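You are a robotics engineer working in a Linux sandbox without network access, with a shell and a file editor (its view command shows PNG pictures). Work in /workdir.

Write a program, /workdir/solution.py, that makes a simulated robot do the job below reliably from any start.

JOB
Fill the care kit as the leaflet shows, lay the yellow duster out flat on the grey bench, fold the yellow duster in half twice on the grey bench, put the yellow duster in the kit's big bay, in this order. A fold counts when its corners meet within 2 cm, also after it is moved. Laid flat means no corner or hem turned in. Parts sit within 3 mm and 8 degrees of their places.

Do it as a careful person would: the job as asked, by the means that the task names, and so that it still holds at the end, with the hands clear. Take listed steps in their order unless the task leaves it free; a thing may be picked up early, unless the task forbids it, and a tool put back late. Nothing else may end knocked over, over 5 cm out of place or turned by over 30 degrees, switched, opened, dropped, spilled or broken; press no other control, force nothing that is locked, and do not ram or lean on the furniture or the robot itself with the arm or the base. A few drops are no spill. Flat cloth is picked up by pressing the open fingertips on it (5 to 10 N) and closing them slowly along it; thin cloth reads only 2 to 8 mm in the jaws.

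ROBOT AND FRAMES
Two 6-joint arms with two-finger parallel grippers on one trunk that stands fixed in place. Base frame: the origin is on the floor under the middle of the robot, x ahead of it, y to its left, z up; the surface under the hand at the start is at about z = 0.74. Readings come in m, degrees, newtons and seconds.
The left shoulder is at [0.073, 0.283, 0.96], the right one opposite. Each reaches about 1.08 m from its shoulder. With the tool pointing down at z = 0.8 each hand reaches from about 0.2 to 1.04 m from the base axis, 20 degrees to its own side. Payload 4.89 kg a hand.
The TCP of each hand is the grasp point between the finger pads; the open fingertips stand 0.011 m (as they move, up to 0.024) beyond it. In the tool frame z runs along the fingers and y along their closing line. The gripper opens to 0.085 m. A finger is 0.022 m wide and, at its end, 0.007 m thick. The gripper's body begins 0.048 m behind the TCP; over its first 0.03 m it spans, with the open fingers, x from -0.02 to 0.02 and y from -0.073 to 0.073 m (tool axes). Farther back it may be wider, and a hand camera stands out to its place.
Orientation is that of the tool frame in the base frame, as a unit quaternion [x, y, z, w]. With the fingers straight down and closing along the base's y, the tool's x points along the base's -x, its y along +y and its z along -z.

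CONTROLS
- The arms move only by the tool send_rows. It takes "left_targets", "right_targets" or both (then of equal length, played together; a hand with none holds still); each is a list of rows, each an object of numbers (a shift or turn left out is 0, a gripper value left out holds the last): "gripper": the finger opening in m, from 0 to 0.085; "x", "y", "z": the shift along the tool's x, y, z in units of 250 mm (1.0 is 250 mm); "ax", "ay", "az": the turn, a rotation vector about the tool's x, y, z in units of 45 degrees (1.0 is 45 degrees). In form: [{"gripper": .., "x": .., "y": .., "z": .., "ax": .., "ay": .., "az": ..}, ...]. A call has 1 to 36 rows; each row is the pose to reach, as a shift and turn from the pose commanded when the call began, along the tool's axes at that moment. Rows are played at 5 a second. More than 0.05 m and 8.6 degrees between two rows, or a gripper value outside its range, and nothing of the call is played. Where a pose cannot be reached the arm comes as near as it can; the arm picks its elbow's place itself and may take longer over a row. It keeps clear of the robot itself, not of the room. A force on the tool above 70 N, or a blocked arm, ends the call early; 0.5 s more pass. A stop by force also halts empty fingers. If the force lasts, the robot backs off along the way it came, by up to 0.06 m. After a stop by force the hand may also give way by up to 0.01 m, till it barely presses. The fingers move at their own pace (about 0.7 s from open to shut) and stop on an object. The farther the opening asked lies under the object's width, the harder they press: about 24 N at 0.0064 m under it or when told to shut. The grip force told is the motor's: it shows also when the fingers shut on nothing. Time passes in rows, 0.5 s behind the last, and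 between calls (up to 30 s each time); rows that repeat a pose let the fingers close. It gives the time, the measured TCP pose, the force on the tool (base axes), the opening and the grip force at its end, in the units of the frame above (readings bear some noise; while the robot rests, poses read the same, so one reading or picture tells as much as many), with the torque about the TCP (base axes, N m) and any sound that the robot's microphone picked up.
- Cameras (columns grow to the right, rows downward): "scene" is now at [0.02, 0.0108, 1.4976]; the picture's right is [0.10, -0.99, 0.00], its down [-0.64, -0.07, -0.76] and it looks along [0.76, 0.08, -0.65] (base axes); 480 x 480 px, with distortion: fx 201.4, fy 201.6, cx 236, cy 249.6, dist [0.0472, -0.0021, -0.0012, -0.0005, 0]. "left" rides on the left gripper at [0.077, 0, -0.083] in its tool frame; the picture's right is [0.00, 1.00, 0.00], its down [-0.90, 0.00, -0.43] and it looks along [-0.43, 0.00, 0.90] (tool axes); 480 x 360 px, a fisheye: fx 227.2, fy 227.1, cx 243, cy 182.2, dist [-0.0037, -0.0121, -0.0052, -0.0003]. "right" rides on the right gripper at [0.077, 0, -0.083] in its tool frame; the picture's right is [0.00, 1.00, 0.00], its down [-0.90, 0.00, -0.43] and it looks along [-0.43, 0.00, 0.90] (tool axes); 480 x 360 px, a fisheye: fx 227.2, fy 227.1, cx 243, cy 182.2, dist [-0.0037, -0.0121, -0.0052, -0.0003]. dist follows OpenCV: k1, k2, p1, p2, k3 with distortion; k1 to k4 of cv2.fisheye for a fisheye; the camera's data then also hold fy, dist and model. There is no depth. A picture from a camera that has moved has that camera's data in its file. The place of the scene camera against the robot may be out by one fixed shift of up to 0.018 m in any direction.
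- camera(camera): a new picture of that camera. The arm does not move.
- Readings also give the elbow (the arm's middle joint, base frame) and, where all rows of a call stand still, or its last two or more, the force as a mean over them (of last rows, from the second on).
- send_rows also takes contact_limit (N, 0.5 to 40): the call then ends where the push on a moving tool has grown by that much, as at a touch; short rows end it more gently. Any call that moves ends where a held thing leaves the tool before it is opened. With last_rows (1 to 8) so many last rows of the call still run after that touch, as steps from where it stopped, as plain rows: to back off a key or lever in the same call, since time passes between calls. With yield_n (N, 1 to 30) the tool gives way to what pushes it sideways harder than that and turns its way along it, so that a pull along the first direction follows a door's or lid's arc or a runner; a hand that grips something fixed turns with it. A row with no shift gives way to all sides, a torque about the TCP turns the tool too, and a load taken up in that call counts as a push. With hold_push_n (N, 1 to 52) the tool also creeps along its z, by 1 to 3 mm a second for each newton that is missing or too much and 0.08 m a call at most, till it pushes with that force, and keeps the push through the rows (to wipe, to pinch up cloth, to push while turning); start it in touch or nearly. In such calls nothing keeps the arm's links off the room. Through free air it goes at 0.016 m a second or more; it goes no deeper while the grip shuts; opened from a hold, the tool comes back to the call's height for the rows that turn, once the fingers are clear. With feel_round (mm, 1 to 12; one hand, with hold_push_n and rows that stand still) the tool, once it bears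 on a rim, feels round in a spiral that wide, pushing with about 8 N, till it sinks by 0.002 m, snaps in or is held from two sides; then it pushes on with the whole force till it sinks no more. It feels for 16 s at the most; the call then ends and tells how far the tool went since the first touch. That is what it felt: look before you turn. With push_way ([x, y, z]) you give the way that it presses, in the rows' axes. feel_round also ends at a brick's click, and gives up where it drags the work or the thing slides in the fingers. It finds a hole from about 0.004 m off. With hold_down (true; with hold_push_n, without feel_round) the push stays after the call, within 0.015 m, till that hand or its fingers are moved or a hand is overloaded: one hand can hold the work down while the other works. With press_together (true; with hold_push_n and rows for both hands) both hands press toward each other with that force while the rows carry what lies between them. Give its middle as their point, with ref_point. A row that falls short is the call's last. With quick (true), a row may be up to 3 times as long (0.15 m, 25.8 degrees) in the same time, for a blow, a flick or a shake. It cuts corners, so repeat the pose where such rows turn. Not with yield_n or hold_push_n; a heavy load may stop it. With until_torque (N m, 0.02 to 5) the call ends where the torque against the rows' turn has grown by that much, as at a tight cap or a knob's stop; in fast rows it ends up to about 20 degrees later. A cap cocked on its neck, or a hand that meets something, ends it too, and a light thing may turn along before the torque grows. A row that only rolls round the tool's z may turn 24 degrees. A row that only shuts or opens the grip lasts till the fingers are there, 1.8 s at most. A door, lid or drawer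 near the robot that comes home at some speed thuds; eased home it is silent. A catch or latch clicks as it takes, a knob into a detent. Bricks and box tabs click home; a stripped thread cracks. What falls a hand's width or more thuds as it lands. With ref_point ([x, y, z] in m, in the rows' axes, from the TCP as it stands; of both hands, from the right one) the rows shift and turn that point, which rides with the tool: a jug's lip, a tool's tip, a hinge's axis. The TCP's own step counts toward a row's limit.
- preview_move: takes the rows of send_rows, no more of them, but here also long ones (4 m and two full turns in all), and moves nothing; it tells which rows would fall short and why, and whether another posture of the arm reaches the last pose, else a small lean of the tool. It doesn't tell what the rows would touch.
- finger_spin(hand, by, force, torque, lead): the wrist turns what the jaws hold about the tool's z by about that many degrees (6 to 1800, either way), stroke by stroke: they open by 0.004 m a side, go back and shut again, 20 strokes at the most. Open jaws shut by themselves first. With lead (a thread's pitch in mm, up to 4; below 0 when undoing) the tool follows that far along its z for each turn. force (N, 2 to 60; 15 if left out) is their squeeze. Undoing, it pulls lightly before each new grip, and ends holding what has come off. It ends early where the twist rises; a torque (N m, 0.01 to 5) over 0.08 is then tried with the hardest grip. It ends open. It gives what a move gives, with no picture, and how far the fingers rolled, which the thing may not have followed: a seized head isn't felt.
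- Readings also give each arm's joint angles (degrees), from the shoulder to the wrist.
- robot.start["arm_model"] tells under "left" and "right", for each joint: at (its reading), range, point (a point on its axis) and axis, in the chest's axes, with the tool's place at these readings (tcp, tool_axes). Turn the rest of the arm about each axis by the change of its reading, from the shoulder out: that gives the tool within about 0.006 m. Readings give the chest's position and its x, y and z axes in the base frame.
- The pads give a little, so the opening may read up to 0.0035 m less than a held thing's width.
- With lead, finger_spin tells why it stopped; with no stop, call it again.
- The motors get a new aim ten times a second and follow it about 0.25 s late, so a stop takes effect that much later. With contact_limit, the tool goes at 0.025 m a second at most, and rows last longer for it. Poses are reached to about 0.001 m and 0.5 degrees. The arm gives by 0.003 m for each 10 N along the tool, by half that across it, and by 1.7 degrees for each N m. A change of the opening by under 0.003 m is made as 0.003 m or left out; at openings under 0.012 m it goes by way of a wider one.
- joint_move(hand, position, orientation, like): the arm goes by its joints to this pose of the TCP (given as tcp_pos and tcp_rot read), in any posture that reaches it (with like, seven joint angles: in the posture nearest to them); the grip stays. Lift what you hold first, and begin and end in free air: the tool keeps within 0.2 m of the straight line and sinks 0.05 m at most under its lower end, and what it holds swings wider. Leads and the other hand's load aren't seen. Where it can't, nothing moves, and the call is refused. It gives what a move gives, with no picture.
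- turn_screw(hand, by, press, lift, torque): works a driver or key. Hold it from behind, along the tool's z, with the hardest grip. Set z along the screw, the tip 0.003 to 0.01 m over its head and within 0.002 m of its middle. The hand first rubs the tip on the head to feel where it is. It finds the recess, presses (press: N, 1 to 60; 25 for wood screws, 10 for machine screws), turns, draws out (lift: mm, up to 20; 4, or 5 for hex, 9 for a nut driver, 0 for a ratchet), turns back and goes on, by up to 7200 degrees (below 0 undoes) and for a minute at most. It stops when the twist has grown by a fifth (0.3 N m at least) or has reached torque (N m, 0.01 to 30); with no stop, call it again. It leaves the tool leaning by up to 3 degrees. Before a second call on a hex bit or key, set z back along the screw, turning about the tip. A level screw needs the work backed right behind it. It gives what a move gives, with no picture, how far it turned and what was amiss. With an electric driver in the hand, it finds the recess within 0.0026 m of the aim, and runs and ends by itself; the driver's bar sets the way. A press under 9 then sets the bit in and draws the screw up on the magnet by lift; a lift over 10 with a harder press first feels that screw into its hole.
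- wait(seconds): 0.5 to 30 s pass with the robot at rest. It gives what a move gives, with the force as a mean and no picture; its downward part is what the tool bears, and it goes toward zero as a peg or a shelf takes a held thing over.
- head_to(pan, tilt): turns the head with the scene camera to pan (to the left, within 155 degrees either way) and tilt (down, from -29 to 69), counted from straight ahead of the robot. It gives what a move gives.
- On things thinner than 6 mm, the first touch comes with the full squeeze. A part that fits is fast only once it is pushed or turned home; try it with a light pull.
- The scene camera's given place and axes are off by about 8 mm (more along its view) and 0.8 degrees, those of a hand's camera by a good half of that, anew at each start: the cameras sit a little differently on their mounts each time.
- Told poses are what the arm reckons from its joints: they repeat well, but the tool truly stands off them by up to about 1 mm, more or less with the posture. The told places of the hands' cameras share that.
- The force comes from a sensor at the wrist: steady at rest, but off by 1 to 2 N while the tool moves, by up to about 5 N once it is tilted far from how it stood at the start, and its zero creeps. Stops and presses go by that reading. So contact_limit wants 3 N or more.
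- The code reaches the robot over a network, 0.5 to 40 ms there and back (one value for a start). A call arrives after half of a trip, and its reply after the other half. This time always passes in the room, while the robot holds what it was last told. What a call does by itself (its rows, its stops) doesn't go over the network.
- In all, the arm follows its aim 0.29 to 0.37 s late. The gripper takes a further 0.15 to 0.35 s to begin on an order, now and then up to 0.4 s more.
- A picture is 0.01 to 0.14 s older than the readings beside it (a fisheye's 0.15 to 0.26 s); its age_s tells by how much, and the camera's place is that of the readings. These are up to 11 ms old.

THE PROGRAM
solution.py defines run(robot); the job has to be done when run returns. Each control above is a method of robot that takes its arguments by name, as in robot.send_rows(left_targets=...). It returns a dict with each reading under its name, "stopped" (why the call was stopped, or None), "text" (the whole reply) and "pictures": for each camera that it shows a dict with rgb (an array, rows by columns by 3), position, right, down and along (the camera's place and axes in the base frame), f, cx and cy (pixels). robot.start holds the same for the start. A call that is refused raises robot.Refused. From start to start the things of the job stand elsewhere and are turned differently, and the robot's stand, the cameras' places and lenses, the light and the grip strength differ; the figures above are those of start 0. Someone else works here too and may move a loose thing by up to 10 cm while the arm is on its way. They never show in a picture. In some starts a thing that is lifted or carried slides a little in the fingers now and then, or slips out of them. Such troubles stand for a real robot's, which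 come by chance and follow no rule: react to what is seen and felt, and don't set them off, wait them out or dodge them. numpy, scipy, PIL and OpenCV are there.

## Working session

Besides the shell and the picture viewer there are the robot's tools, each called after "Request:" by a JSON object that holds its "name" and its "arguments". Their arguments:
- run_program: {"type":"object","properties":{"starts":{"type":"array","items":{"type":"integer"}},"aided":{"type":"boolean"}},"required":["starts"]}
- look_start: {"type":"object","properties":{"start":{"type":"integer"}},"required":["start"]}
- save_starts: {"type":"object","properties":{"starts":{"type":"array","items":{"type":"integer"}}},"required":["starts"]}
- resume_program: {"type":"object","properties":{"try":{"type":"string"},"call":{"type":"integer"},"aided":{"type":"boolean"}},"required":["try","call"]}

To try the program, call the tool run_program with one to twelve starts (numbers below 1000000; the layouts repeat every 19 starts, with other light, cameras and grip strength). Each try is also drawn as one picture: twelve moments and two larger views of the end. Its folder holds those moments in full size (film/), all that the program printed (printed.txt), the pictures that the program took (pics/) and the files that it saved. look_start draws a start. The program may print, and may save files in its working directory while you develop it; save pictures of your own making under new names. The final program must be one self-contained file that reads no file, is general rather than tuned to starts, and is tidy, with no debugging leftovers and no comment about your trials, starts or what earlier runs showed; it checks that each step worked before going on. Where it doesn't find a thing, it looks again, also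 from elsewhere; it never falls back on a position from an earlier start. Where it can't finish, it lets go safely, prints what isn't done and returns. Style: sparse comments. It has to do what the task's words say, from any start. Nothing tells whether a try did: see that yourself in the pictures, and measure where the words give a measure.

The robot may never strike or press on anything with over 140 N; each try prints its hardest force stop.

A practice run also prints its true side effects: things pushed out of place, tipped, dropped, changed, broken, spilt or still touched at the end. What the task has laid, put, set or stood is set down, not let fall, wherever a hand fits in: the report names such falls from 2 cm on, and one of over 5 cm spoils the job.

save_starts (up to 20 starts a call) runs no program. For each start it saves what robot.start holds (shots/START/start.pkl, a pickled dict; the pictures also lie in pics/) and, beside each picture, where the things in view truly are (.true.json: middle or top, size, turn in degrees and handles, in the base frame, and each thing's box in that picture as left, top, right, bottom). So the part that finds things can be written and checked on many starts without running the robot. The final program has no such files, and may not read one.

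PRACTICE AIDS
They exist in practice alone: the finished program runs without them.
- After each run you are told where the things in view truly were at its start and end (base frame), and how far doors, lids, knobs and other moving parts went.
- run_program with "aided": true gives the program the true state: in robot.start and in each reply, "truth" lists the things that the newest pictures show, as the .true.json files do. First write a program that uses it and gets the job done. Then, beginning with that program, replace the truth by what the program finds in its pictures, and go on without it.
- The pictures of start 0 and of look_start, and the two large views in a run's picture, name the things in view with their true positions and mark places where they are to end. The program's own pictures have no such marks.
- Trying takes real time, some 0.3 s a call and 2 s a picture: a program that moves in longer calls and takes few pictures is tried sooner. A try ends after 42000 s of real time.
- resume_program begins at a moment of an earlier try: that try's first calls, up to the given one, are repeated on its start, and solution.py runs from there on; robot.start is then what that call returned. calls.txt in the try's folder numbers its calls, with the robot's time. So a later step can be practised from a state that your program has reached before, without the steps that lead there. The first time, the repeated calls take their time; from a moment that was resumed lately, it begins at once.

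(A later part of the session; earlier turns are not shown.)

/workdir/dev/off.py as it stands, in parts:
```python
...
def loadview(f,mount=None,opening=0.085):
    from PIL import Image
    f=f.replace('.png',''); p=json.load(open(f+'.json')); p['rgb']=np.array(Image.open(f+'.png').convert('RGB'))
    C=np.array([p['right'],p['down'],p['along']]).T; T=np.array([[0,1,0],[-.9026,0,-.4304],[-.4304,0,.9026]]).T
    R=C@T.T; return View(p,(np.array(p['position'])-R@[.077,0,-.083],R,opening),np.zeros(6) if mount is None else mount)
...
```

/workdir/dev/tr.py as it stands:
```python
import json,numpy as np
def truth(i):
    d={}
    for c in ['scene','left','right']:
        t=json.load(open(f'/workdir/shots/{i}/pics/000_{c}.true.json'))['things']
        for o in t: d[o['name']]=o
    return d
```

```bash
cd /workdir; cp solution.py dev/solution_059.py; ls runs/059_start1004 | head; ls runs/059_start1004/pics | wc -l; cat runs/059_start1005/printed.txt; tail -40 runs/059_start1005/calls.txt | cut -c1-200; cat dev/dbg.py dev/exp14.py dev/exp11.py dev/resumed.py
```

```text
calls.txt
film
film.png
pics
printed.txt
solution.py
342
cream stick: it does not show where it was
brown stick: stopped in row 29 (left hand): the held thing left the tool; the commanded pose is now the measured one
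green tin: stopped in row 22 (right hand): the held thing left the tool; the commanded pose is now the measured one
green tin: stopped in row 6 (left hand): the held thing left the tool; the commanded pose is now the measured one
Not done (Trouble('the green tin is not in the kit')): filling the kit; spreading, folding and stowing the duster; checking the kit.
416 716.0 s wait
417 717.2 s send_rows
418 718.2 s wait
419 719.1 s send_rows
420 720.9 s send_rows
421 723.0 s send_rows
422 726.0 s send_rows
423 726.0 s camera
424 730.5 s send_rows
425 730.5 s camera
426 733.6 s send_rows
427 733.6 s camera
428 736.7 s send_rows
429 736.7 s camera
430 739.9 s send_rows
431 739.9 s camera
432 745.0 s send_rows
433 745.0 s camera
434 750.9 s send_rows
435 750.9 s camera
436 752.0 s send_rows
437 754.2 s send_rows
438 754.2 s camera
439 756.5 s send_rows
440 757.4 s send_rows
441 759.6 s send_rows
442 759.6 s camera
443 760.7 s send_rows
444 762.9 s send_rows
445 765.2 s send_rows
446 767.9 s send_rows
447 768.9 s send_rows
448 769.9 s wait
449 770.7 s send_rows
450 772.4 s send_rows
451 774.4 s send_rows
452 774.4 s camera
453 775.5 s wait
454 776.8 s send_rows
455 779.8 s send_rows
import os,time,pickle,numpy as np,cv2
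import sys,traceback
VERB=True
def quiet(f):
    def run(robot):
        sys.stdout=open('log.txt','w',buffering=1)
        try: f(robot)
        except Exception: traceback.print_exc(file=sys.stdout)
        sys.stdout=sys.__stdout__
    return run
np.set_printoptions(precision=4,suppress=True,linewidth=200)
class Spy:
    def __init__(s,robot):
        s._r=robot; s.start=robot.start; s.Refused=robot.Refused; s.T={}; s.n=0; s.t=robot.start.get('time',0); s.t0=time.time(); s._up(robot.start); s.log=[]
    def _up(s,r):
        for t in r.get('truth') or []: s.T[t['name']]=t
    def __getattr__(s,k):
        f=getattr(s._r,k)
        def g(**kw):
            r=f(**kw); s.n+=1; s.t=r.get('time',s.t); s.reply=r
            if k=='camera':
                s._up(r); c=kw['camera']; s.log.append((s.n,c,r.get('truth'),getattr(s,'last',s.start).get(c+'_gripper_width')))
                pickle.dump(s.log,open('truthlog.pkl','wb'))
            else: s.last=r
            import re
            tx=' | '.join(l for l in r['text'].split('\n') if l.strip() and not re.match(r"(time|left_|right_|chest|head pan|(left|right) joints allow)",l))
            tx=re.sub(r'[^|]*as much as was asked[^|]*','',tx).strip(' |')
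            if r.get('stopped') and not tx and VERB: tx='stop '+r['stopped'][:60]+str([r[a+'_tcp_pos'] for a in('left','right') if a+'_targets' in kw])
            if k!='camera' and tx: print(f'   [{s.n}] {k}:',tx[:330])
            return r
        return g
    def say(s,*a): print(f'[{s.n} {s.t:.0f}s {time.time()-s.t0:.0f}r]',*a,flush=True)
    def duster(s):
        d=s.T.get('yellow duster')
        return (d['own_corners'],d['lies_open'],d['top_z']) if d else None
def startno(): return int(os.getcwd().split('start')[-1].split('_')[0])
def draw(name,view,grid,o=None,pts=(),z=0.743,true=None):
    im=np.ascontiguousarray(view.sample(view.rgb,grid.points(z)))
    px=lambda p:tuple(int(v) for v in ((np.asarray(p[:2])-grid.low)/grid.cell)[::-1])
    if o is not None: cv2.polylines(im,[np.array([px(c) for c in o.corners])],True,(0,0,255),1)
    for p,c in zip(pts,[(255,0,0),(0,160,0)]*4): cv2.circle(im,px(p),9,c,2)
    for p in (true if true is not None else []): cv2.drawMarker(im,px(p),(255,0,255),cv2.MARKER_CROSS,10,2)
    cv2.imwrite(name,im[::-1,::-1,::-1])
@quiet
def run(robot):
    spy=SPY[0]=Spy(robot); rig=Rig(spy); scene=Scene(rig); scene.survey()
    scene.parts={n:scene.tray.seated(n) for n in HOLES}
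    d=Duster(scene); ck=d.check
    def check(*a):
        try: ck(*a)
        except Trouble as t: say('CHECK FAILS',t)
    d.check=check
    for k in range(2):
        try: d.stow(d.turn_round(d.fold_again(d.fold(d.spread())))); say('ALL DONE'); break
        except Trouble as t:
            say('FAILED',t); d.let_go()
            if STAGE[0]=='spread': break
@quiet
def run(robot):
    spy=SPY[0]=Spy(robot); rig=Rig(spy); scene=Scene(rig); scene.survey(); Kit(scene).fill(); say('KIT DONE')
import re
def resumed(robot,run):
    spy=SPY[0]=Spy(robot); rig=Rig(spy); sc=Scene(rig)
    l=[l for l in open(f'/workdir/runs/{run}/log.txt') if ' front ' in l][0]
    v=[np.array([float(x) for x in re.split(r'[, ]+',m.strip()) if x]) for m in re.findall(r'\[([-\d., ]+)\]',l)]
    sc.front=float(re.search(r'front (\S+)',l)[1]); sc.tray=Tray(v[0],0); sc.end=v[0][1]+.315
    sc.leaflet=Leaflet(v[1],float(re.search(r'leaflet \[.*?\] (\S+)',l)[1])); sc.board=Board([v[0][0],v[0][1]-.645],0)
    rig.left.mount[:]=v[-2]/1000; rig.right.mount[:]=v[-1]/1000; rig.left.parked=at([.42,min(.5,sc.end-.2)],1.02),down()
    sc.parts={n:sc.tray.seated(n) for n in HOLES}
    for a in rig.arms: a.grip=round(a.width,3) if a.width>.015 else 0
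    d=Duster(sc); d.begin(); return d
```

View /workdir/runs/059_start1004/film.png

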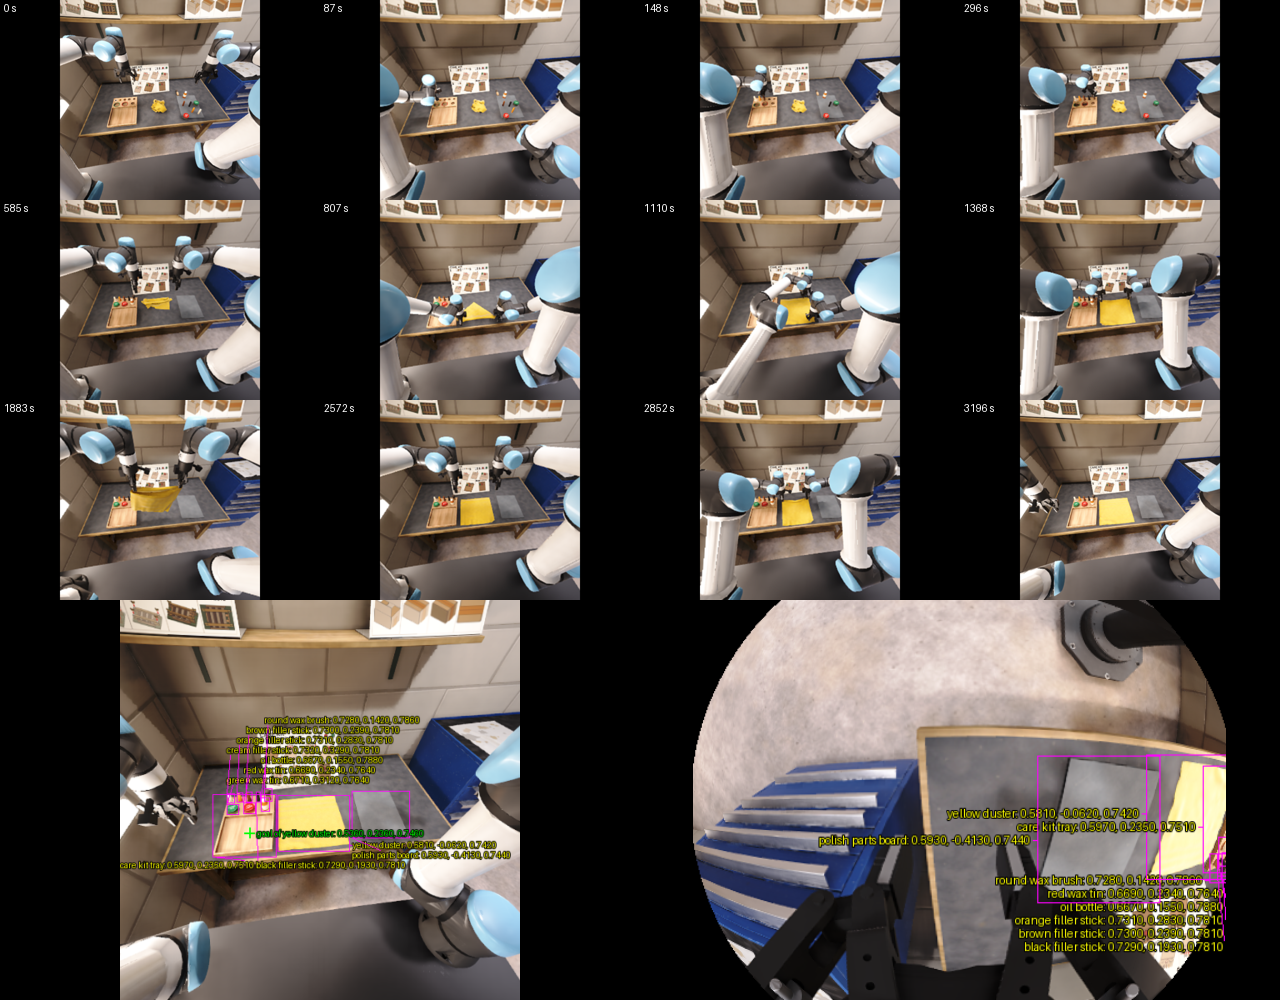

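```bash
cd /workdir && ls runs/059_start1004/pics | tr '\n' ' ' | cut -c1-2500; echo; cat runs/059_start1004/pics/$(ls runs/059_start1004/pics | grep json | tail -1); cat dev/looks.py; ls dev
```

```text
000_left.json 000_left.png 000_right.json 000_right.png 000_scene.json 000_scene.png 002_left.json 002_left.png 003_right.json 003_right.png 006_left.json 006_left.png 008_left.json 008_left.png 011_left.json 011_left.png 013_left.json 013_left.png 018_right.json 018_right.png 021_right.json 021_right.png 024_right.json 024_right.png 026_right.json 026_right.png 032_left.json 032_left.png 035_left.json 035_left.png 042_left.json 042_left.png 055_left.json 055_left.png 058_left.json 058_left.png 061_left.json 061_left.png 068_left.json 068_left.png 084_left.json 084_left.png 086_left.json 086_left.png 090_left.json 090_left.png 095_left.json 095_left.png 1006_left.json 1006_left.png 1007_right.json 1007_right.png 1023_left.json 1023_left.png 1024_right.json 1024_right.png 1040_left.json 1040_left.png 1041_right.json 1041_right.png 1056_left.json 1056_left.png 1057_right.json 1057_right.png 1072_left.json 1072_left.png 1073_right.json 1073_right.png 1089_left.json 1089_left.png 1090_right.json 1090_right.png 1105_left.json 1105_left.png 1106_right.json 1106_right.png 110_left.json 110_left.png 1121_left.json 1121_left.png 1122_right.json 1122_right.png 112_left.json 112_left.png 1138_left.json 1138_left.png 1139_right.json 1139_right.png 1154_left.json 1154_left.png 1155_right.json 1155_right.png 116_left.json 116_left.png 1170_left.json 1170_left.png 1171_right.json 1171_right.png 1186_left.json 1186_left.png 1187_right.json 1187_right.png 1203_left.json 1203_left.png 1204_right.json 1204_right.png 1219_left.json 1219_left.png 121_left.json 121_left.png 1220_right.json 1220_right.png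 1235_left.json 1235_left.png 1236_right.json 1236_right.png 132_left.json 132_left.png 134_right.json 134_right.png 138_right.json 138_right.png 155_left.json 155_left.png 159_left.json 159_left.png 161_left.json 161_left.png 173_left.json 173_left.png 176_left.json 176_left.png 181_left.json 181_left.png 195_left.json 195_left.png 197_right.json 197_right.png 201_right.json 201_right.png 217_left.json 217_left.png 221_left.json 221_left.png 225_left.json 225_left.png 236_left.json 236_left.png 238_left.json 238_left.png 241_left.json 241_left.png 246_left.json 246_left.png 258_left.json 258_left.png 268_left.json 268_left.png 273_left.json 273_left.png 275_right.json 275_right.png 278_right.json 278_right.png 295_left.json 295_left.png 298_left.json 298_left.png 302_left.json 302_left.png 312_left.json 312_left.png 315_left.json 315_left.png 317_left.json 317_left.png 319_left

{"position": [0.5746, -0.2925, 1.1271], "right": [-1.0, 0.0029, 0.0007], "down": [0.0029, 0.904, 0.4276], "along": [0.0006, 0.4276, -0.904], "f": 227.2, "cx": 243.0, "cy": 182.2, "fy": 227.1, "dist": [-0.0037, -0.0121, -0.0052, -0.0003], "model": "fisheye", "age_s": 0.169}from off import *
def view(t):
    rgb,p,R,f,m,k,hand=t
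    return View(dict(rgb=rgb,position=p,right=R[:,0],down=R[:,1],along=R[:,2],f=f[0],fy=f[1],cx=m[0],cy=m[1],dist=k),hand,np.zeros(6))
def load(run): return pickle.load(open(f'/workdir/runs/{run}/looks.pkl','rb'))
def parts(r):
    g=Grid(r['low'],r['low']+.001*np.array(r['shape'])-1e-6,.001); al=np.unpackbits(r['allowed'])[:g.shape[0]*g.shape[1]].reshape(g.shape)>0
    return [view(v) for v in r['views']],g,al,r['z']
def pict(r,sc=.5,label='',crop=(0,440,90,570),marks=True):
    vs,g,al,z=parts(r)
    im=np.dstack([g.mosaic(vs,[v.rgb[...,c].astype(np.float32) for v in vs],z)[0] for c in range(3)]).clip(0,255).astype(np.uint8)
    px=lambda p:tuple(int(v) for v in ((np.asarray(p[:2])-g.low)/g.cell)[::-1])
    if marks:
        try:
            o=Outline(vs,g,al,z); cv2.polylines(im,[np.array([px(c) for c in o.points[::3]])],True,(0,0,255),1)
            for k,m in o.tips():
                if m>.1: cv2.circle(im,px(o.points[k]),int(4+10*m),(0,255,255),2)
        except Trouble: pass
        for p in r.get('spots',[]): cv2.circle(im,px(p),7,(255,0,0),-1)
        for p in r['true'][0]: cv2.drawMarker(im,px(p),(255,0,255),cv2.MARKER_CROSS,16,3)
    im=im[crop[0]:crop[1],crop[2]:crop[3]]
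    im=cv2.resize(np.ascontiguousarray(im[::-1,::-1]),None,fx=sc,fy=sc,interpolation=cv2.INTER_AREA)
    cv2.putText(im,'%s %d %s %.2f'%(label,r['n'],r['stage'][:6],r['true'][1]),(2,12),0,.42,(255,255,255),1)
    return im
if __name__=='__main__':
    # looks.py prefix cols scale start:a-b ...
    ims=[]
    for a in sys.argv[4:]:
        s,_,ks=a.partition(':'); R=load(f'{sys.argv[1]}_start{s}')
        idx=range(len(R)) if not ks else [k for q in ks.split(',') for k in (range(int(q.split('_')[0]),int(q.split('_')[1])+1) if '_' in q else [int(q)])]
        ims+=[pict(R[k],float(sys.argv[3]),f'{s}.{k}') for k in idx if k<len(R)]
    tile(ims,int(sys.argv[2]))
__pycache__
a.png
b.png
c2_plough_version.py
c_old.py
clothlog.py
col.pkl
cplan.py
cplan2.py
crop.py
cs.py
cz.py
dbg.py
ds.py
exp1.py
exp10.py
exp11.py
exp12.py
exp13.py
exp14.py
exp15.py
exp16.py
exp17.py
exp18.py
exp19.py
exp2.py
exp20.py
exp21.py
exp22.py
exp23.py
exp24.py
exp25.py
exp3.py
exp4.py
exp5.py
exp6.py
exp7.py
exp8.py
exp9.py
expc.py
f1.py
fit023.pkl
fl.pkl
fl.py
fl2.py
fs.py
ins.py
kitlog.py
ks.py
lc.py
lib0.py
lick.py
looks.py
mk.sh
moved.py
nextpar.py
nth.sh
off.py
par.py
pic.py
plan.py
queue.txt
resumed.py
sheet.py
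shovel.py
sn.py
snaphooks.py
solution_059.py
src_053
t.py
t1.txt
t2.py
t3.py
t4.py
t5.py
t6.py
t7.py
tr.py
```

View /workdir/runs/059_start1005/film.png

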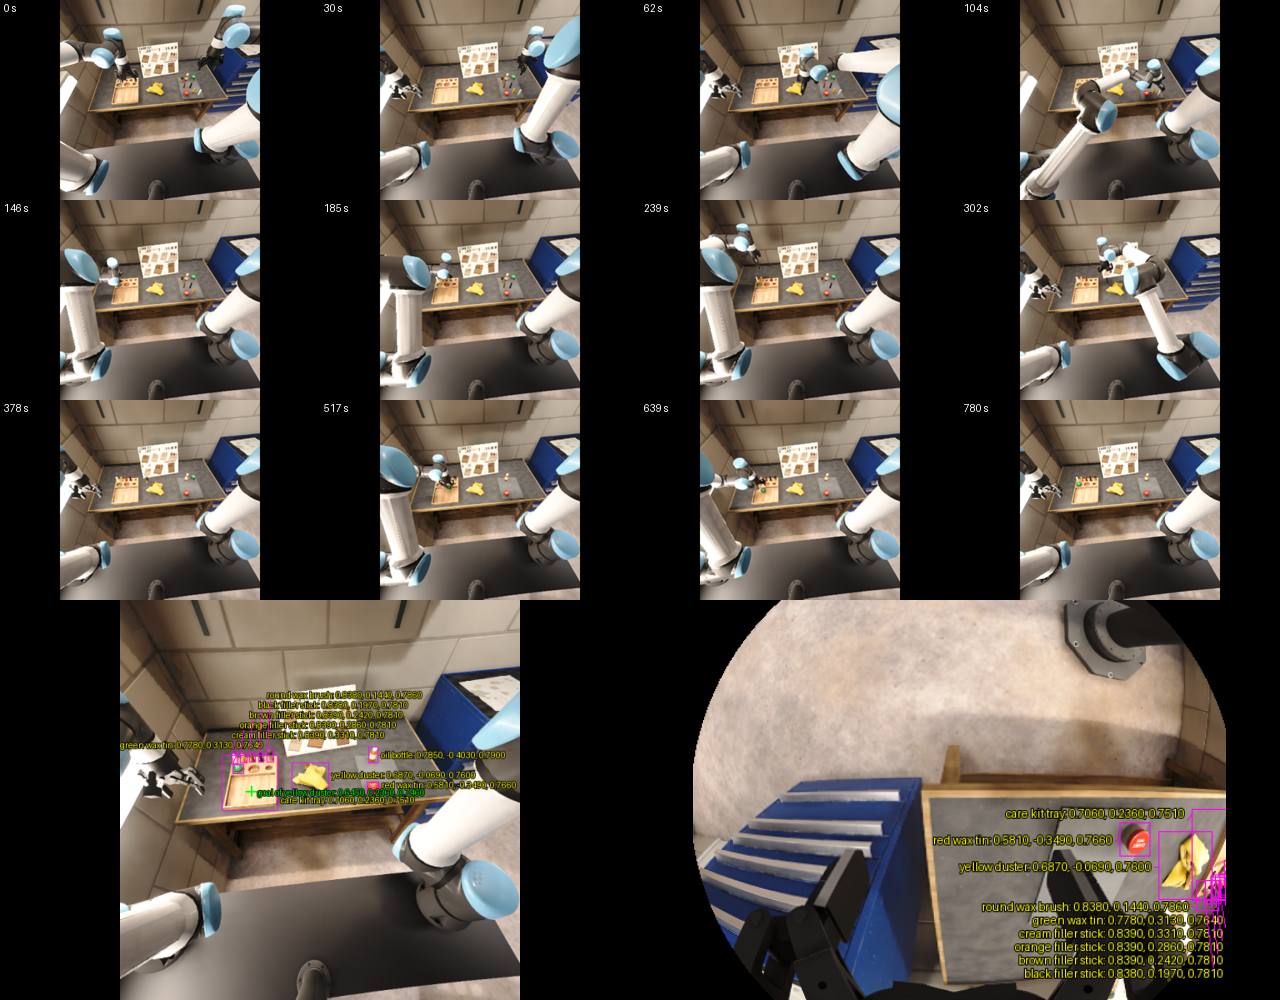

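```bash
cd /workdir && cat dev/off.py dev/sheet.py; ls runs/059_start1005/pics | grep png | sort -n | tr '\n' ' '; echo; sed -n 230,420p runs/059_start1005/calls.txt | awk '{printf "%s:%s:%s ",$1,$2,substr($4,1,1)}'
```

```text
import pickle,glob,sys,types,json,numpy as np
sys.path.insert(0,'/workdir/dev')
np.set_printoptions(precision=4,suppress=True,linewidth=200)
exec('\n'.join(open(f).read() for f in sorted(glob.glob('/workdir/src/*.py'))))
def fake(i):
    r=types.SimpleNamespace(start=pickle.load(open(f'/workdir/shots/{i}/start.pkl','rb'))); return Rig(r)
def loadview(f,mount=None,opening=0.085):
    from PIL import Image
    f=f.replace('.png',''); p=json.load(open(f+'.json')); p['rgb']=np.array(Image.open(f+'.png').convert('RGB'))
    C=np.array([p['right'],p['down'],p['along']]).T; T=np.array([[0,1,0],[-.9026,0,-.4304],[-.4304,0,.9026]]).T
    R=C@T.T; return View(p,(np.array(p['position'])-R@[.077,0,-.083],R,opening),np.zeros(6) if mount is None else mount)
from tr import truth
N=['cream filler stick','orange filler stick','brown filler stick','black filler stick','round wax brush','green wax tin','red wax tin','oil bottle']
def pics(run,cam): return sorted(glob.glob(f'/workdir/runs/{run}/pics/*_{cam}.png'))
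def runs(prefix): return sorted((d.split('/')[-1] for d in glob.glob(f'/workdir/runs/{prefix}_*')),key=lambda s:int(s.split('start')[1]))
def lay(run): return int(run.split('start')[1])%19
def truepart(run,k):
    t=truth(lay(run))[N[k]]; ax=UP
    if t['tilt']>80: ax=toward(180 if lay(run)==12 else 0)
    return Part(list(SHAPES)[k],t['centre'],ax)
def overlay(v,things,sc=2,box=None):
    im=cv2.resize(v.rgb,None,fx=sc,fy=sc,interpolation=cv2.INTER_CUBIC)
    for t in things:
        p=t.edges(v.p)[0]
        for o in things: p=p[~o.hides(p,v.p)]
        for u in v.project(p): cv2.circle(im,tuple((((u+.5)*sc-.5)*8).astype(int).tolist()),4,(0,255,255),-1,shift=3)
    if box is not None:
        u=((v.project(box[0])+.5)*sc).astype(int); h=box[1]; im=np.pad(im,((h,h),(h,h),(0,0)))[max(u[1],0):max(u[1],0)+2*h,max(u[0],0):max(u[0],0)+2*h]; im=cv2.resize(im,(2*h,2*h)) if im.size else np.zeros((2*h,2*h,3),np.uint8)
    return im[::-1,::-1]
def tile(ims,cols,out='/workdir/dev/a.png'):
    ims=list(ims)+[np.zeros_like(ims[0])]*(-len(ims)%cols)
    cv2.imwrite(out,np.vstack([np.hstack(ims[i:i+cols]) for i in range(0,len(ims),cols)])[...,::-1])
_truth=truth
def fulltruth(run):
    T=_truth(lay(run))
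    for n,c,t in pickle.load(open(f'/workdir/runs/{run}/truthlog.pkl','rb')):
        for o in t or []: T.setdefault(o['name'],o)
    return T
import sys
from PIL import Image, ImageDraw
# usage: sheet.py out cols scale [r] files...
out=sys.argv[1]; cols=int(sys.argv[2]); sc=float(sys.argv[3]); fs=sys.argv[4:]
rot=fs[0]=='r'
if rot: fs=fs[1:]
import os
fs=[f for f in fs if os.path.exists(f)]
ims=[Image.open(f).convert('RGB') for f in fs]
if rot: ims=[i.rotate(180) if 'scene' not in f else i for i,f in zip(ims,fs)]
ims=[i.resize((int(i.width*sc),int(i.height*sc)),Image.LANCZOS) for i in ims]
w=max(i.width for i in ims); h=max(i.height for i in ims)
W=Image.new('RGB',(w*cols,h*((len(ims)+cols-1)//cols)))
for k,im in enumerate(ims):
    ImageDraw.Draw(im).text((3,3),'/'.join(fs[k].split('/')[-3:]).replace('pics/',''),fill=(0,255,255))
    W.paste(im,((k%cols)*w,(k//cols)*h))
W.save(out)
000_left.png 000_right.png 000_scene.png 002_left.png 003_right.png 006_left.png 008_left.png 011_left.png 013_left.png 018_right.png 021_right.png 024_right.png 026_right.png 029_left.png 034_right.png 037_right.png 040_right.png 042_right.png 045_right.png 048_right.png 050_right.png 053_right.png 056_right.png 061_left.png 064_left.png 071_left.png 087_left.png 089_left.png 093_left.png 099_left.png 110_left.png 113_left.png 116_left.png 128_left.png 131_left.png 133_left.png 135_left.png 137_left.png 140_left.png 142_left.png 145_left.png 150_left.png 161_left.png 163_right.png 166_right.png 183_left.png 186_left.png 191_left.png 202_left.png 204_right.png 207_right.png 224_left.png 227_left.png 231_left.png 242_left.png 244_right.png 247_right.png 261_right.png 264_right.png 266_right.png 270_left.png 273_left.png 276_left.png 287_left.png 290_left.png 292_left.png 304_left.png 307_left.png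 309_left.png 321_left.png 324_left.png 326_left.png 338_left.png 341_left.png 343_left.png 355_left.png 358_left.png 360_left.png 371_left.png 374_left.png 386_left.png 389_left.png 391_left.png 403_left.png 406_left.png 408_left.png 419_left.png 422_left.png 424_left.png 436_left.png 439_left.png 441_left.png 452_left.png 455_left.png 458_left.png 469_left.png 471_left.png 473_left.png 475_left.png 477_left.png 479_left.png 482_left.png 485_left.png 489_left.png 499_left.png 
230:450.9:s 231:455.7:s 232:460.6:s 233:460.6:c 234:462.4:s 235:464.5:s 236:464.5:c 237:465.8:s 238:465.8:c 239:468.2:s 240:469.0:s 241:471.9:s 242:475.0:s 243:476.0:s 244:477.0:w 245:477.9:s 246:479.3:s 247:481.3:s 248:483.9:s 249:483.9:c 250:485.0:s 251:487.1:s 252:487.1:c 253:488.5:s 254:488.5:c 255:490.9:s 256:491.7:s 257:493.6:s 258:496.6:s 259:497.7:s 260:498.7:w 261:499.5:s 262:501.0:s 263:503.0:s 264:505.6:s 265:505.6:c 266:506.7:s 267:508.8:s 268:508.8:c 269:510.1:s 270:510.2:c 271:512.5:s 272:513.4:s 273:517.5:s 274:520.5:s 275:521.6:s 276:522.6:w 277:523.4:s 278:525.0:s 279:527.1:s 280:529.4:s 281:529.4:c 282:531.2:s 283:533.3:s 284:533.3:c 285:534.6:s 286:534.6:c 287:537.0:s 288:537.8:s 289:539.9:s 290:543.0:s 291:544.1:s 292:545.1:w 293:545.9:s 294:547.6:s 295:549.6:s 296:552.1:s 297:552.2:c 298:553.3:s 299:555.4:s 300:555.4:c 301:556.7:s 302:556.7:c 303:559.1:s 304:559.9:s 305:561.8:s 306:564.8:s 307:565.9:s 308:566.9:w 309:567.7:s 310:569.3:s 311:571.4:s 312:574.0:s 313:574.0:c 314:575.7:s 315:577.8:s 316:577.8:c 317:579.2:s 318:579.2:c 319:581.3:s 320:582.2:s 321:584.0:s 322:587.2:s 323:588.2:s 324:589.2:w 325:590.1:s 326:591.5:s 327:593.5:s 328:596.1:s 329:596.1:c 330:597.8:s 331:599.9:s 332:600.0:c 333:602.3:s 334:603.1:s 335:605.0:s 336:608.1:s 337:609.1:s 338:610.1:w 339:611.0:s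 340:612.4:s 341:614.5:s 342:617.0:s 343:617.1:c 344:618.2:s 345:620.3:s 346:620.3:c 347:621.6:s 348:621.6:c 349:624.0:s 350:624.8:s 351:626.7:s 352:629.7:s 353:630.7:s 354:631.7:w 355:632.6:s 356:634.0:s 357:636.2:s 358:638.8:s 359:638.8:c 360:640.5:s 361:642.6:s 362:642.6:c 363:644.0:s 364:644.0:c 365:646.3:s 366:647.1:s 367:649.0:s 368:652.1:s 369:653.1:s 370:654.2:w 371:655.0:s 372:656.6:s 373:658.7:s 374:661.3:s 375:661.3:c 376:662.4:s 377:664.5:s 378:664.5:c 379:665.8:s 380:665.8:c 381:668.2:s 382:669.0:s 383:670.9:s 384:673.9:s 385:675.0:s 386:676.0:w 387:676.8:s 388:678.2:s 389:680.5:s 390:683.0:s 391:683.0:c 392:684.7:s 393:686.9:s 394:686.9:c 395:688.2:s 396:688.2:c 397:690.5:s 398:691.4:s 399:693.2:s 400:696.4:s 401:697.4:s 402:698.4:w 403:699.2:s 404:700.9:s 405:703.1:s 406:705.7:s 407:705.7:c 408:706.8:s 409:708.9:s 410:708.9:c 411:710.2:s 412:710.2:c 413:712.6:s 414:713.4:s 415:715.0:s 416:716.0:w 417:717.2:s 418:718.2:w 419:719.1:s 420:720.9:s 
```

```bash
cd /workdir && python3 dev/sheet.py dev/a.png 5 0.62 r $(for k in 244_right 247_right 261_right 264_right 266_right 270_left 273_left 276_left 287_left 290_left 292_left 304_left 307_left 321_left 338_left 355_left 371_left 386_left 436_left 452_left 455_left 458_left 469_left 482_left 499_left; do echo runs/059_start1005/pics/$k.png; done)
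```

```text
(no output)
```

View /workdir/dev/a.png

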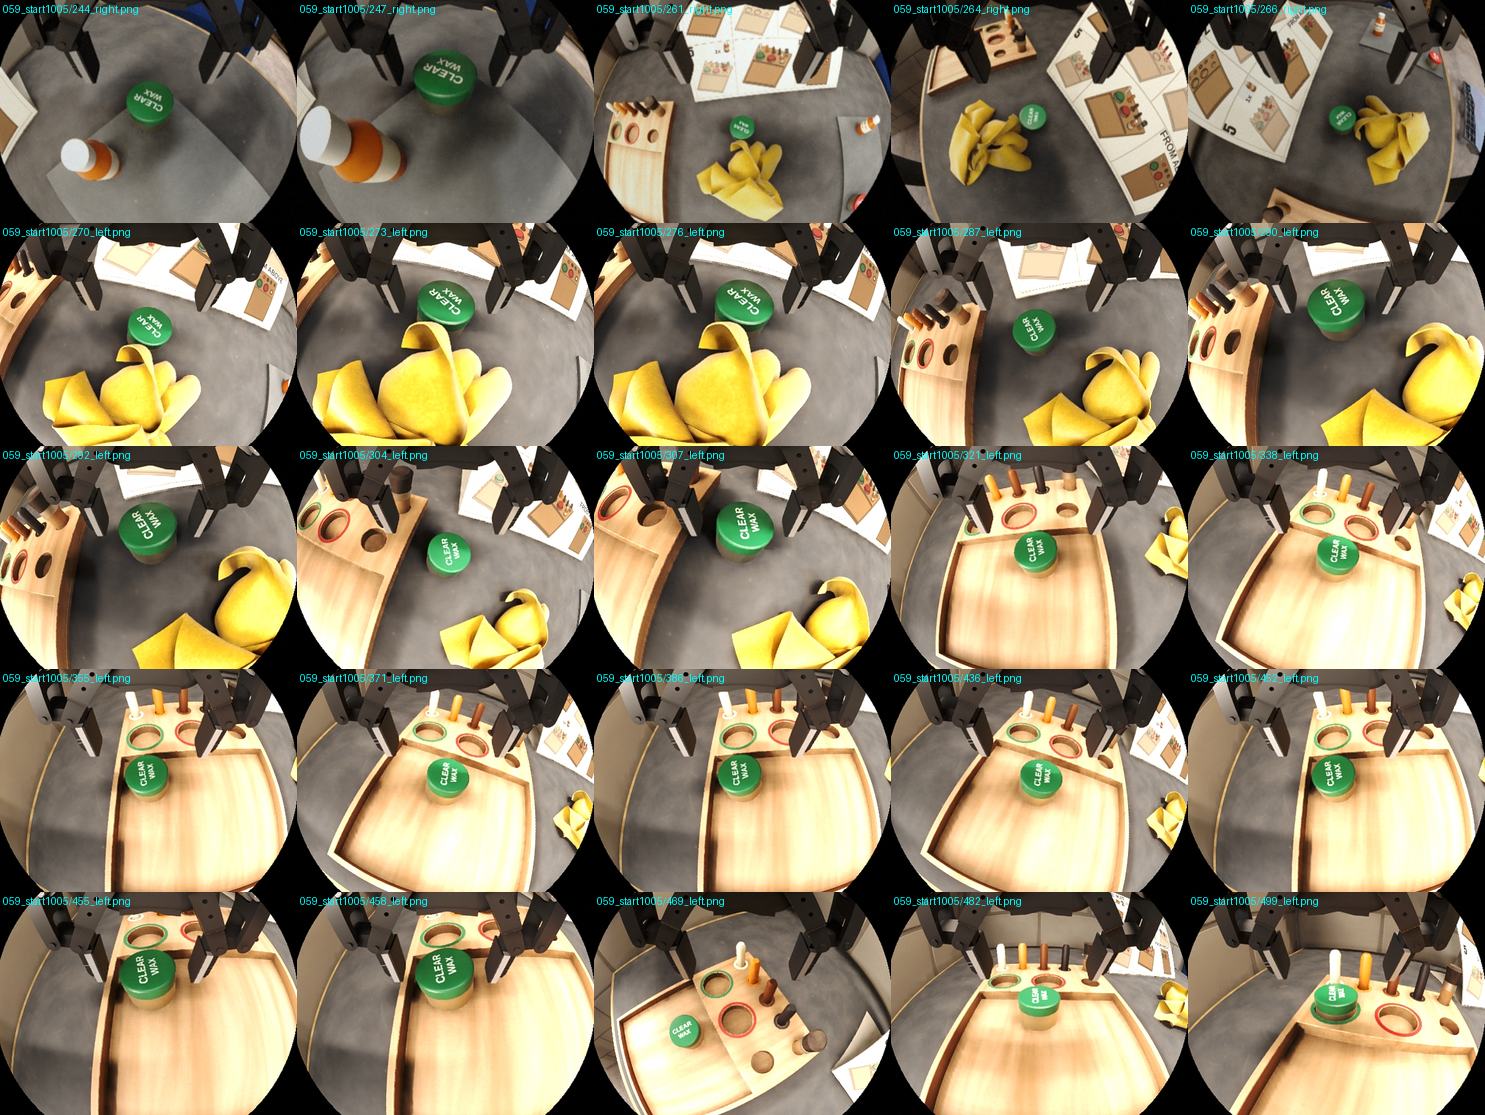

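```bash
cd /workdir && cat > dev/t8.py <<'E'
from off import *
for k in '244_right 247_right 270_left 273_left 287_left 290_left 304_left 307_left 321_left 324_left 338_left 341_left 355_left 358_left 371_left 374_left 386_left 389_left 403_left 419_left 436_left 452_left 482_left'.split():
    v=loadview(f'/workdir/runs/059_start1005/pics/{k}.png'); p,R,_=v.hand
    print(k,p,'z',R[:,2],'y',R[:,1])
E
cd dev; python3 t8.py
```

```text
244_right [ 0.7971 -0.4838  0.8375] z [ 0.0009  0.0028 -1.    ] y [0.7046 0.7096 0.0027]
247_right [ 0.7957 -0.4851  0.7904] z [ 0.    -0.006 -1.   ] y [ 0.7105  0.7037 -0.0042]
270_left [ 0.7947 -0.0444  0.8269] z [ 0.0977 -0.1667 -0.9811] y [-0.2544  0.9489 -0.1865]
273_left [ 0.7987 -0.0532  0.7852] z [ 0.0966 -0.1674 -0.9811] y [-0.2461  0.9511 -0.1865]
287_left [0.8035 0.0068 0.8306] z [ 0.003   0.1966 -0.9805] y [0.0009 0.9805 0.1966]
290_left [0.8025 0.0208 0.7845] z [-0.0052  0.197  -0.9803] y [0.0028 0.9804 0.1971]
304_left [0.7886 0.0791 0.8313] z [ 0.0019 -0.194  -0.981 ] y [-0.2526  0.9491 -0.1882]
307_left [0.7872 0.0666 0.7848] z [ 0.0036 -0.1939 -0.9809] y [-0.2605  0.947  -0.1882]
321_left [0.6951 0.1873 0.836 ] z [ 0.0507  0.188  -0.9809] y [-0.0065  0.9822  0.1879]
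324_left [0.6975 0.198  0.7917] z [ 0.0503  0.1877 -0.9809] y [-0.0063  0.9822  0.1877]
338_left [0.6857 0.2685 0.8407] z [ 0.1938 -0.1172 -0.974 ] y [-0.2589  0.9516 -0.166 ]
341_left [0.6921 0.2613 0.7956] z [ 0.2046 -0.1078 -0.9729] y [-0.2672  0.9501 -0.1615]
355_left [0.6954 0.2938 0.8372] z [ 0.0486  0.1825 -0.9819] y [-0.0025  0.9832  0.1827]
358_left [0.6966 0.3016 0.7908] z [ 0.0455  0.1822 -0.9822] y [-0.0026  0.9832  0.1823]
371_left [0.6711 0.2693 0.8398] z [ 0.1951 -0.1145 -0.9741] y [-0.2613  0.9512 -0.1641]
374_left [0.6794 0.2613 0.7937] z [ 0.2056 -0.105  -0.9729] y [-0.2682  0.9501 -0.1592]
386_left [0.6956 0.2924 0.8359] z [ 0.0427  0.1807 -0.9826] y [-0.003   0.9835  0.1807]
389_left [0.6959 0.3024 0.792 ] z [ 0.043   0.1807 -0.9825] y [-0.0032  0.9835  0.1808]
403_left [0.6702 0.2691 0.8402] z [ 0.2029 -0.1069 -0.9733] y [-0.2617  0.9519 -0.1591]
419_left [0.6938 0.2925 0.8366] z [ 0.0495  0.1869 -0.9811] y [0.0037 0.9823 0.1873]
436_left [0.6705 0.2688 0.8406] z [ 0.211  -0.1133 -0.9708] y [-0.2621  0.9503 -0.1679]
452_left [0.6955 0.2932 0.8371] z [ 0.0466  0.1798 -0.9825] y [-0.0058  0.9837  0.1796]
482_left [0.6632 0.2523 0.8337] z [ 0.5017 -0.0013 -0.865 ] y [0.0035 1.     0.0005]
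```

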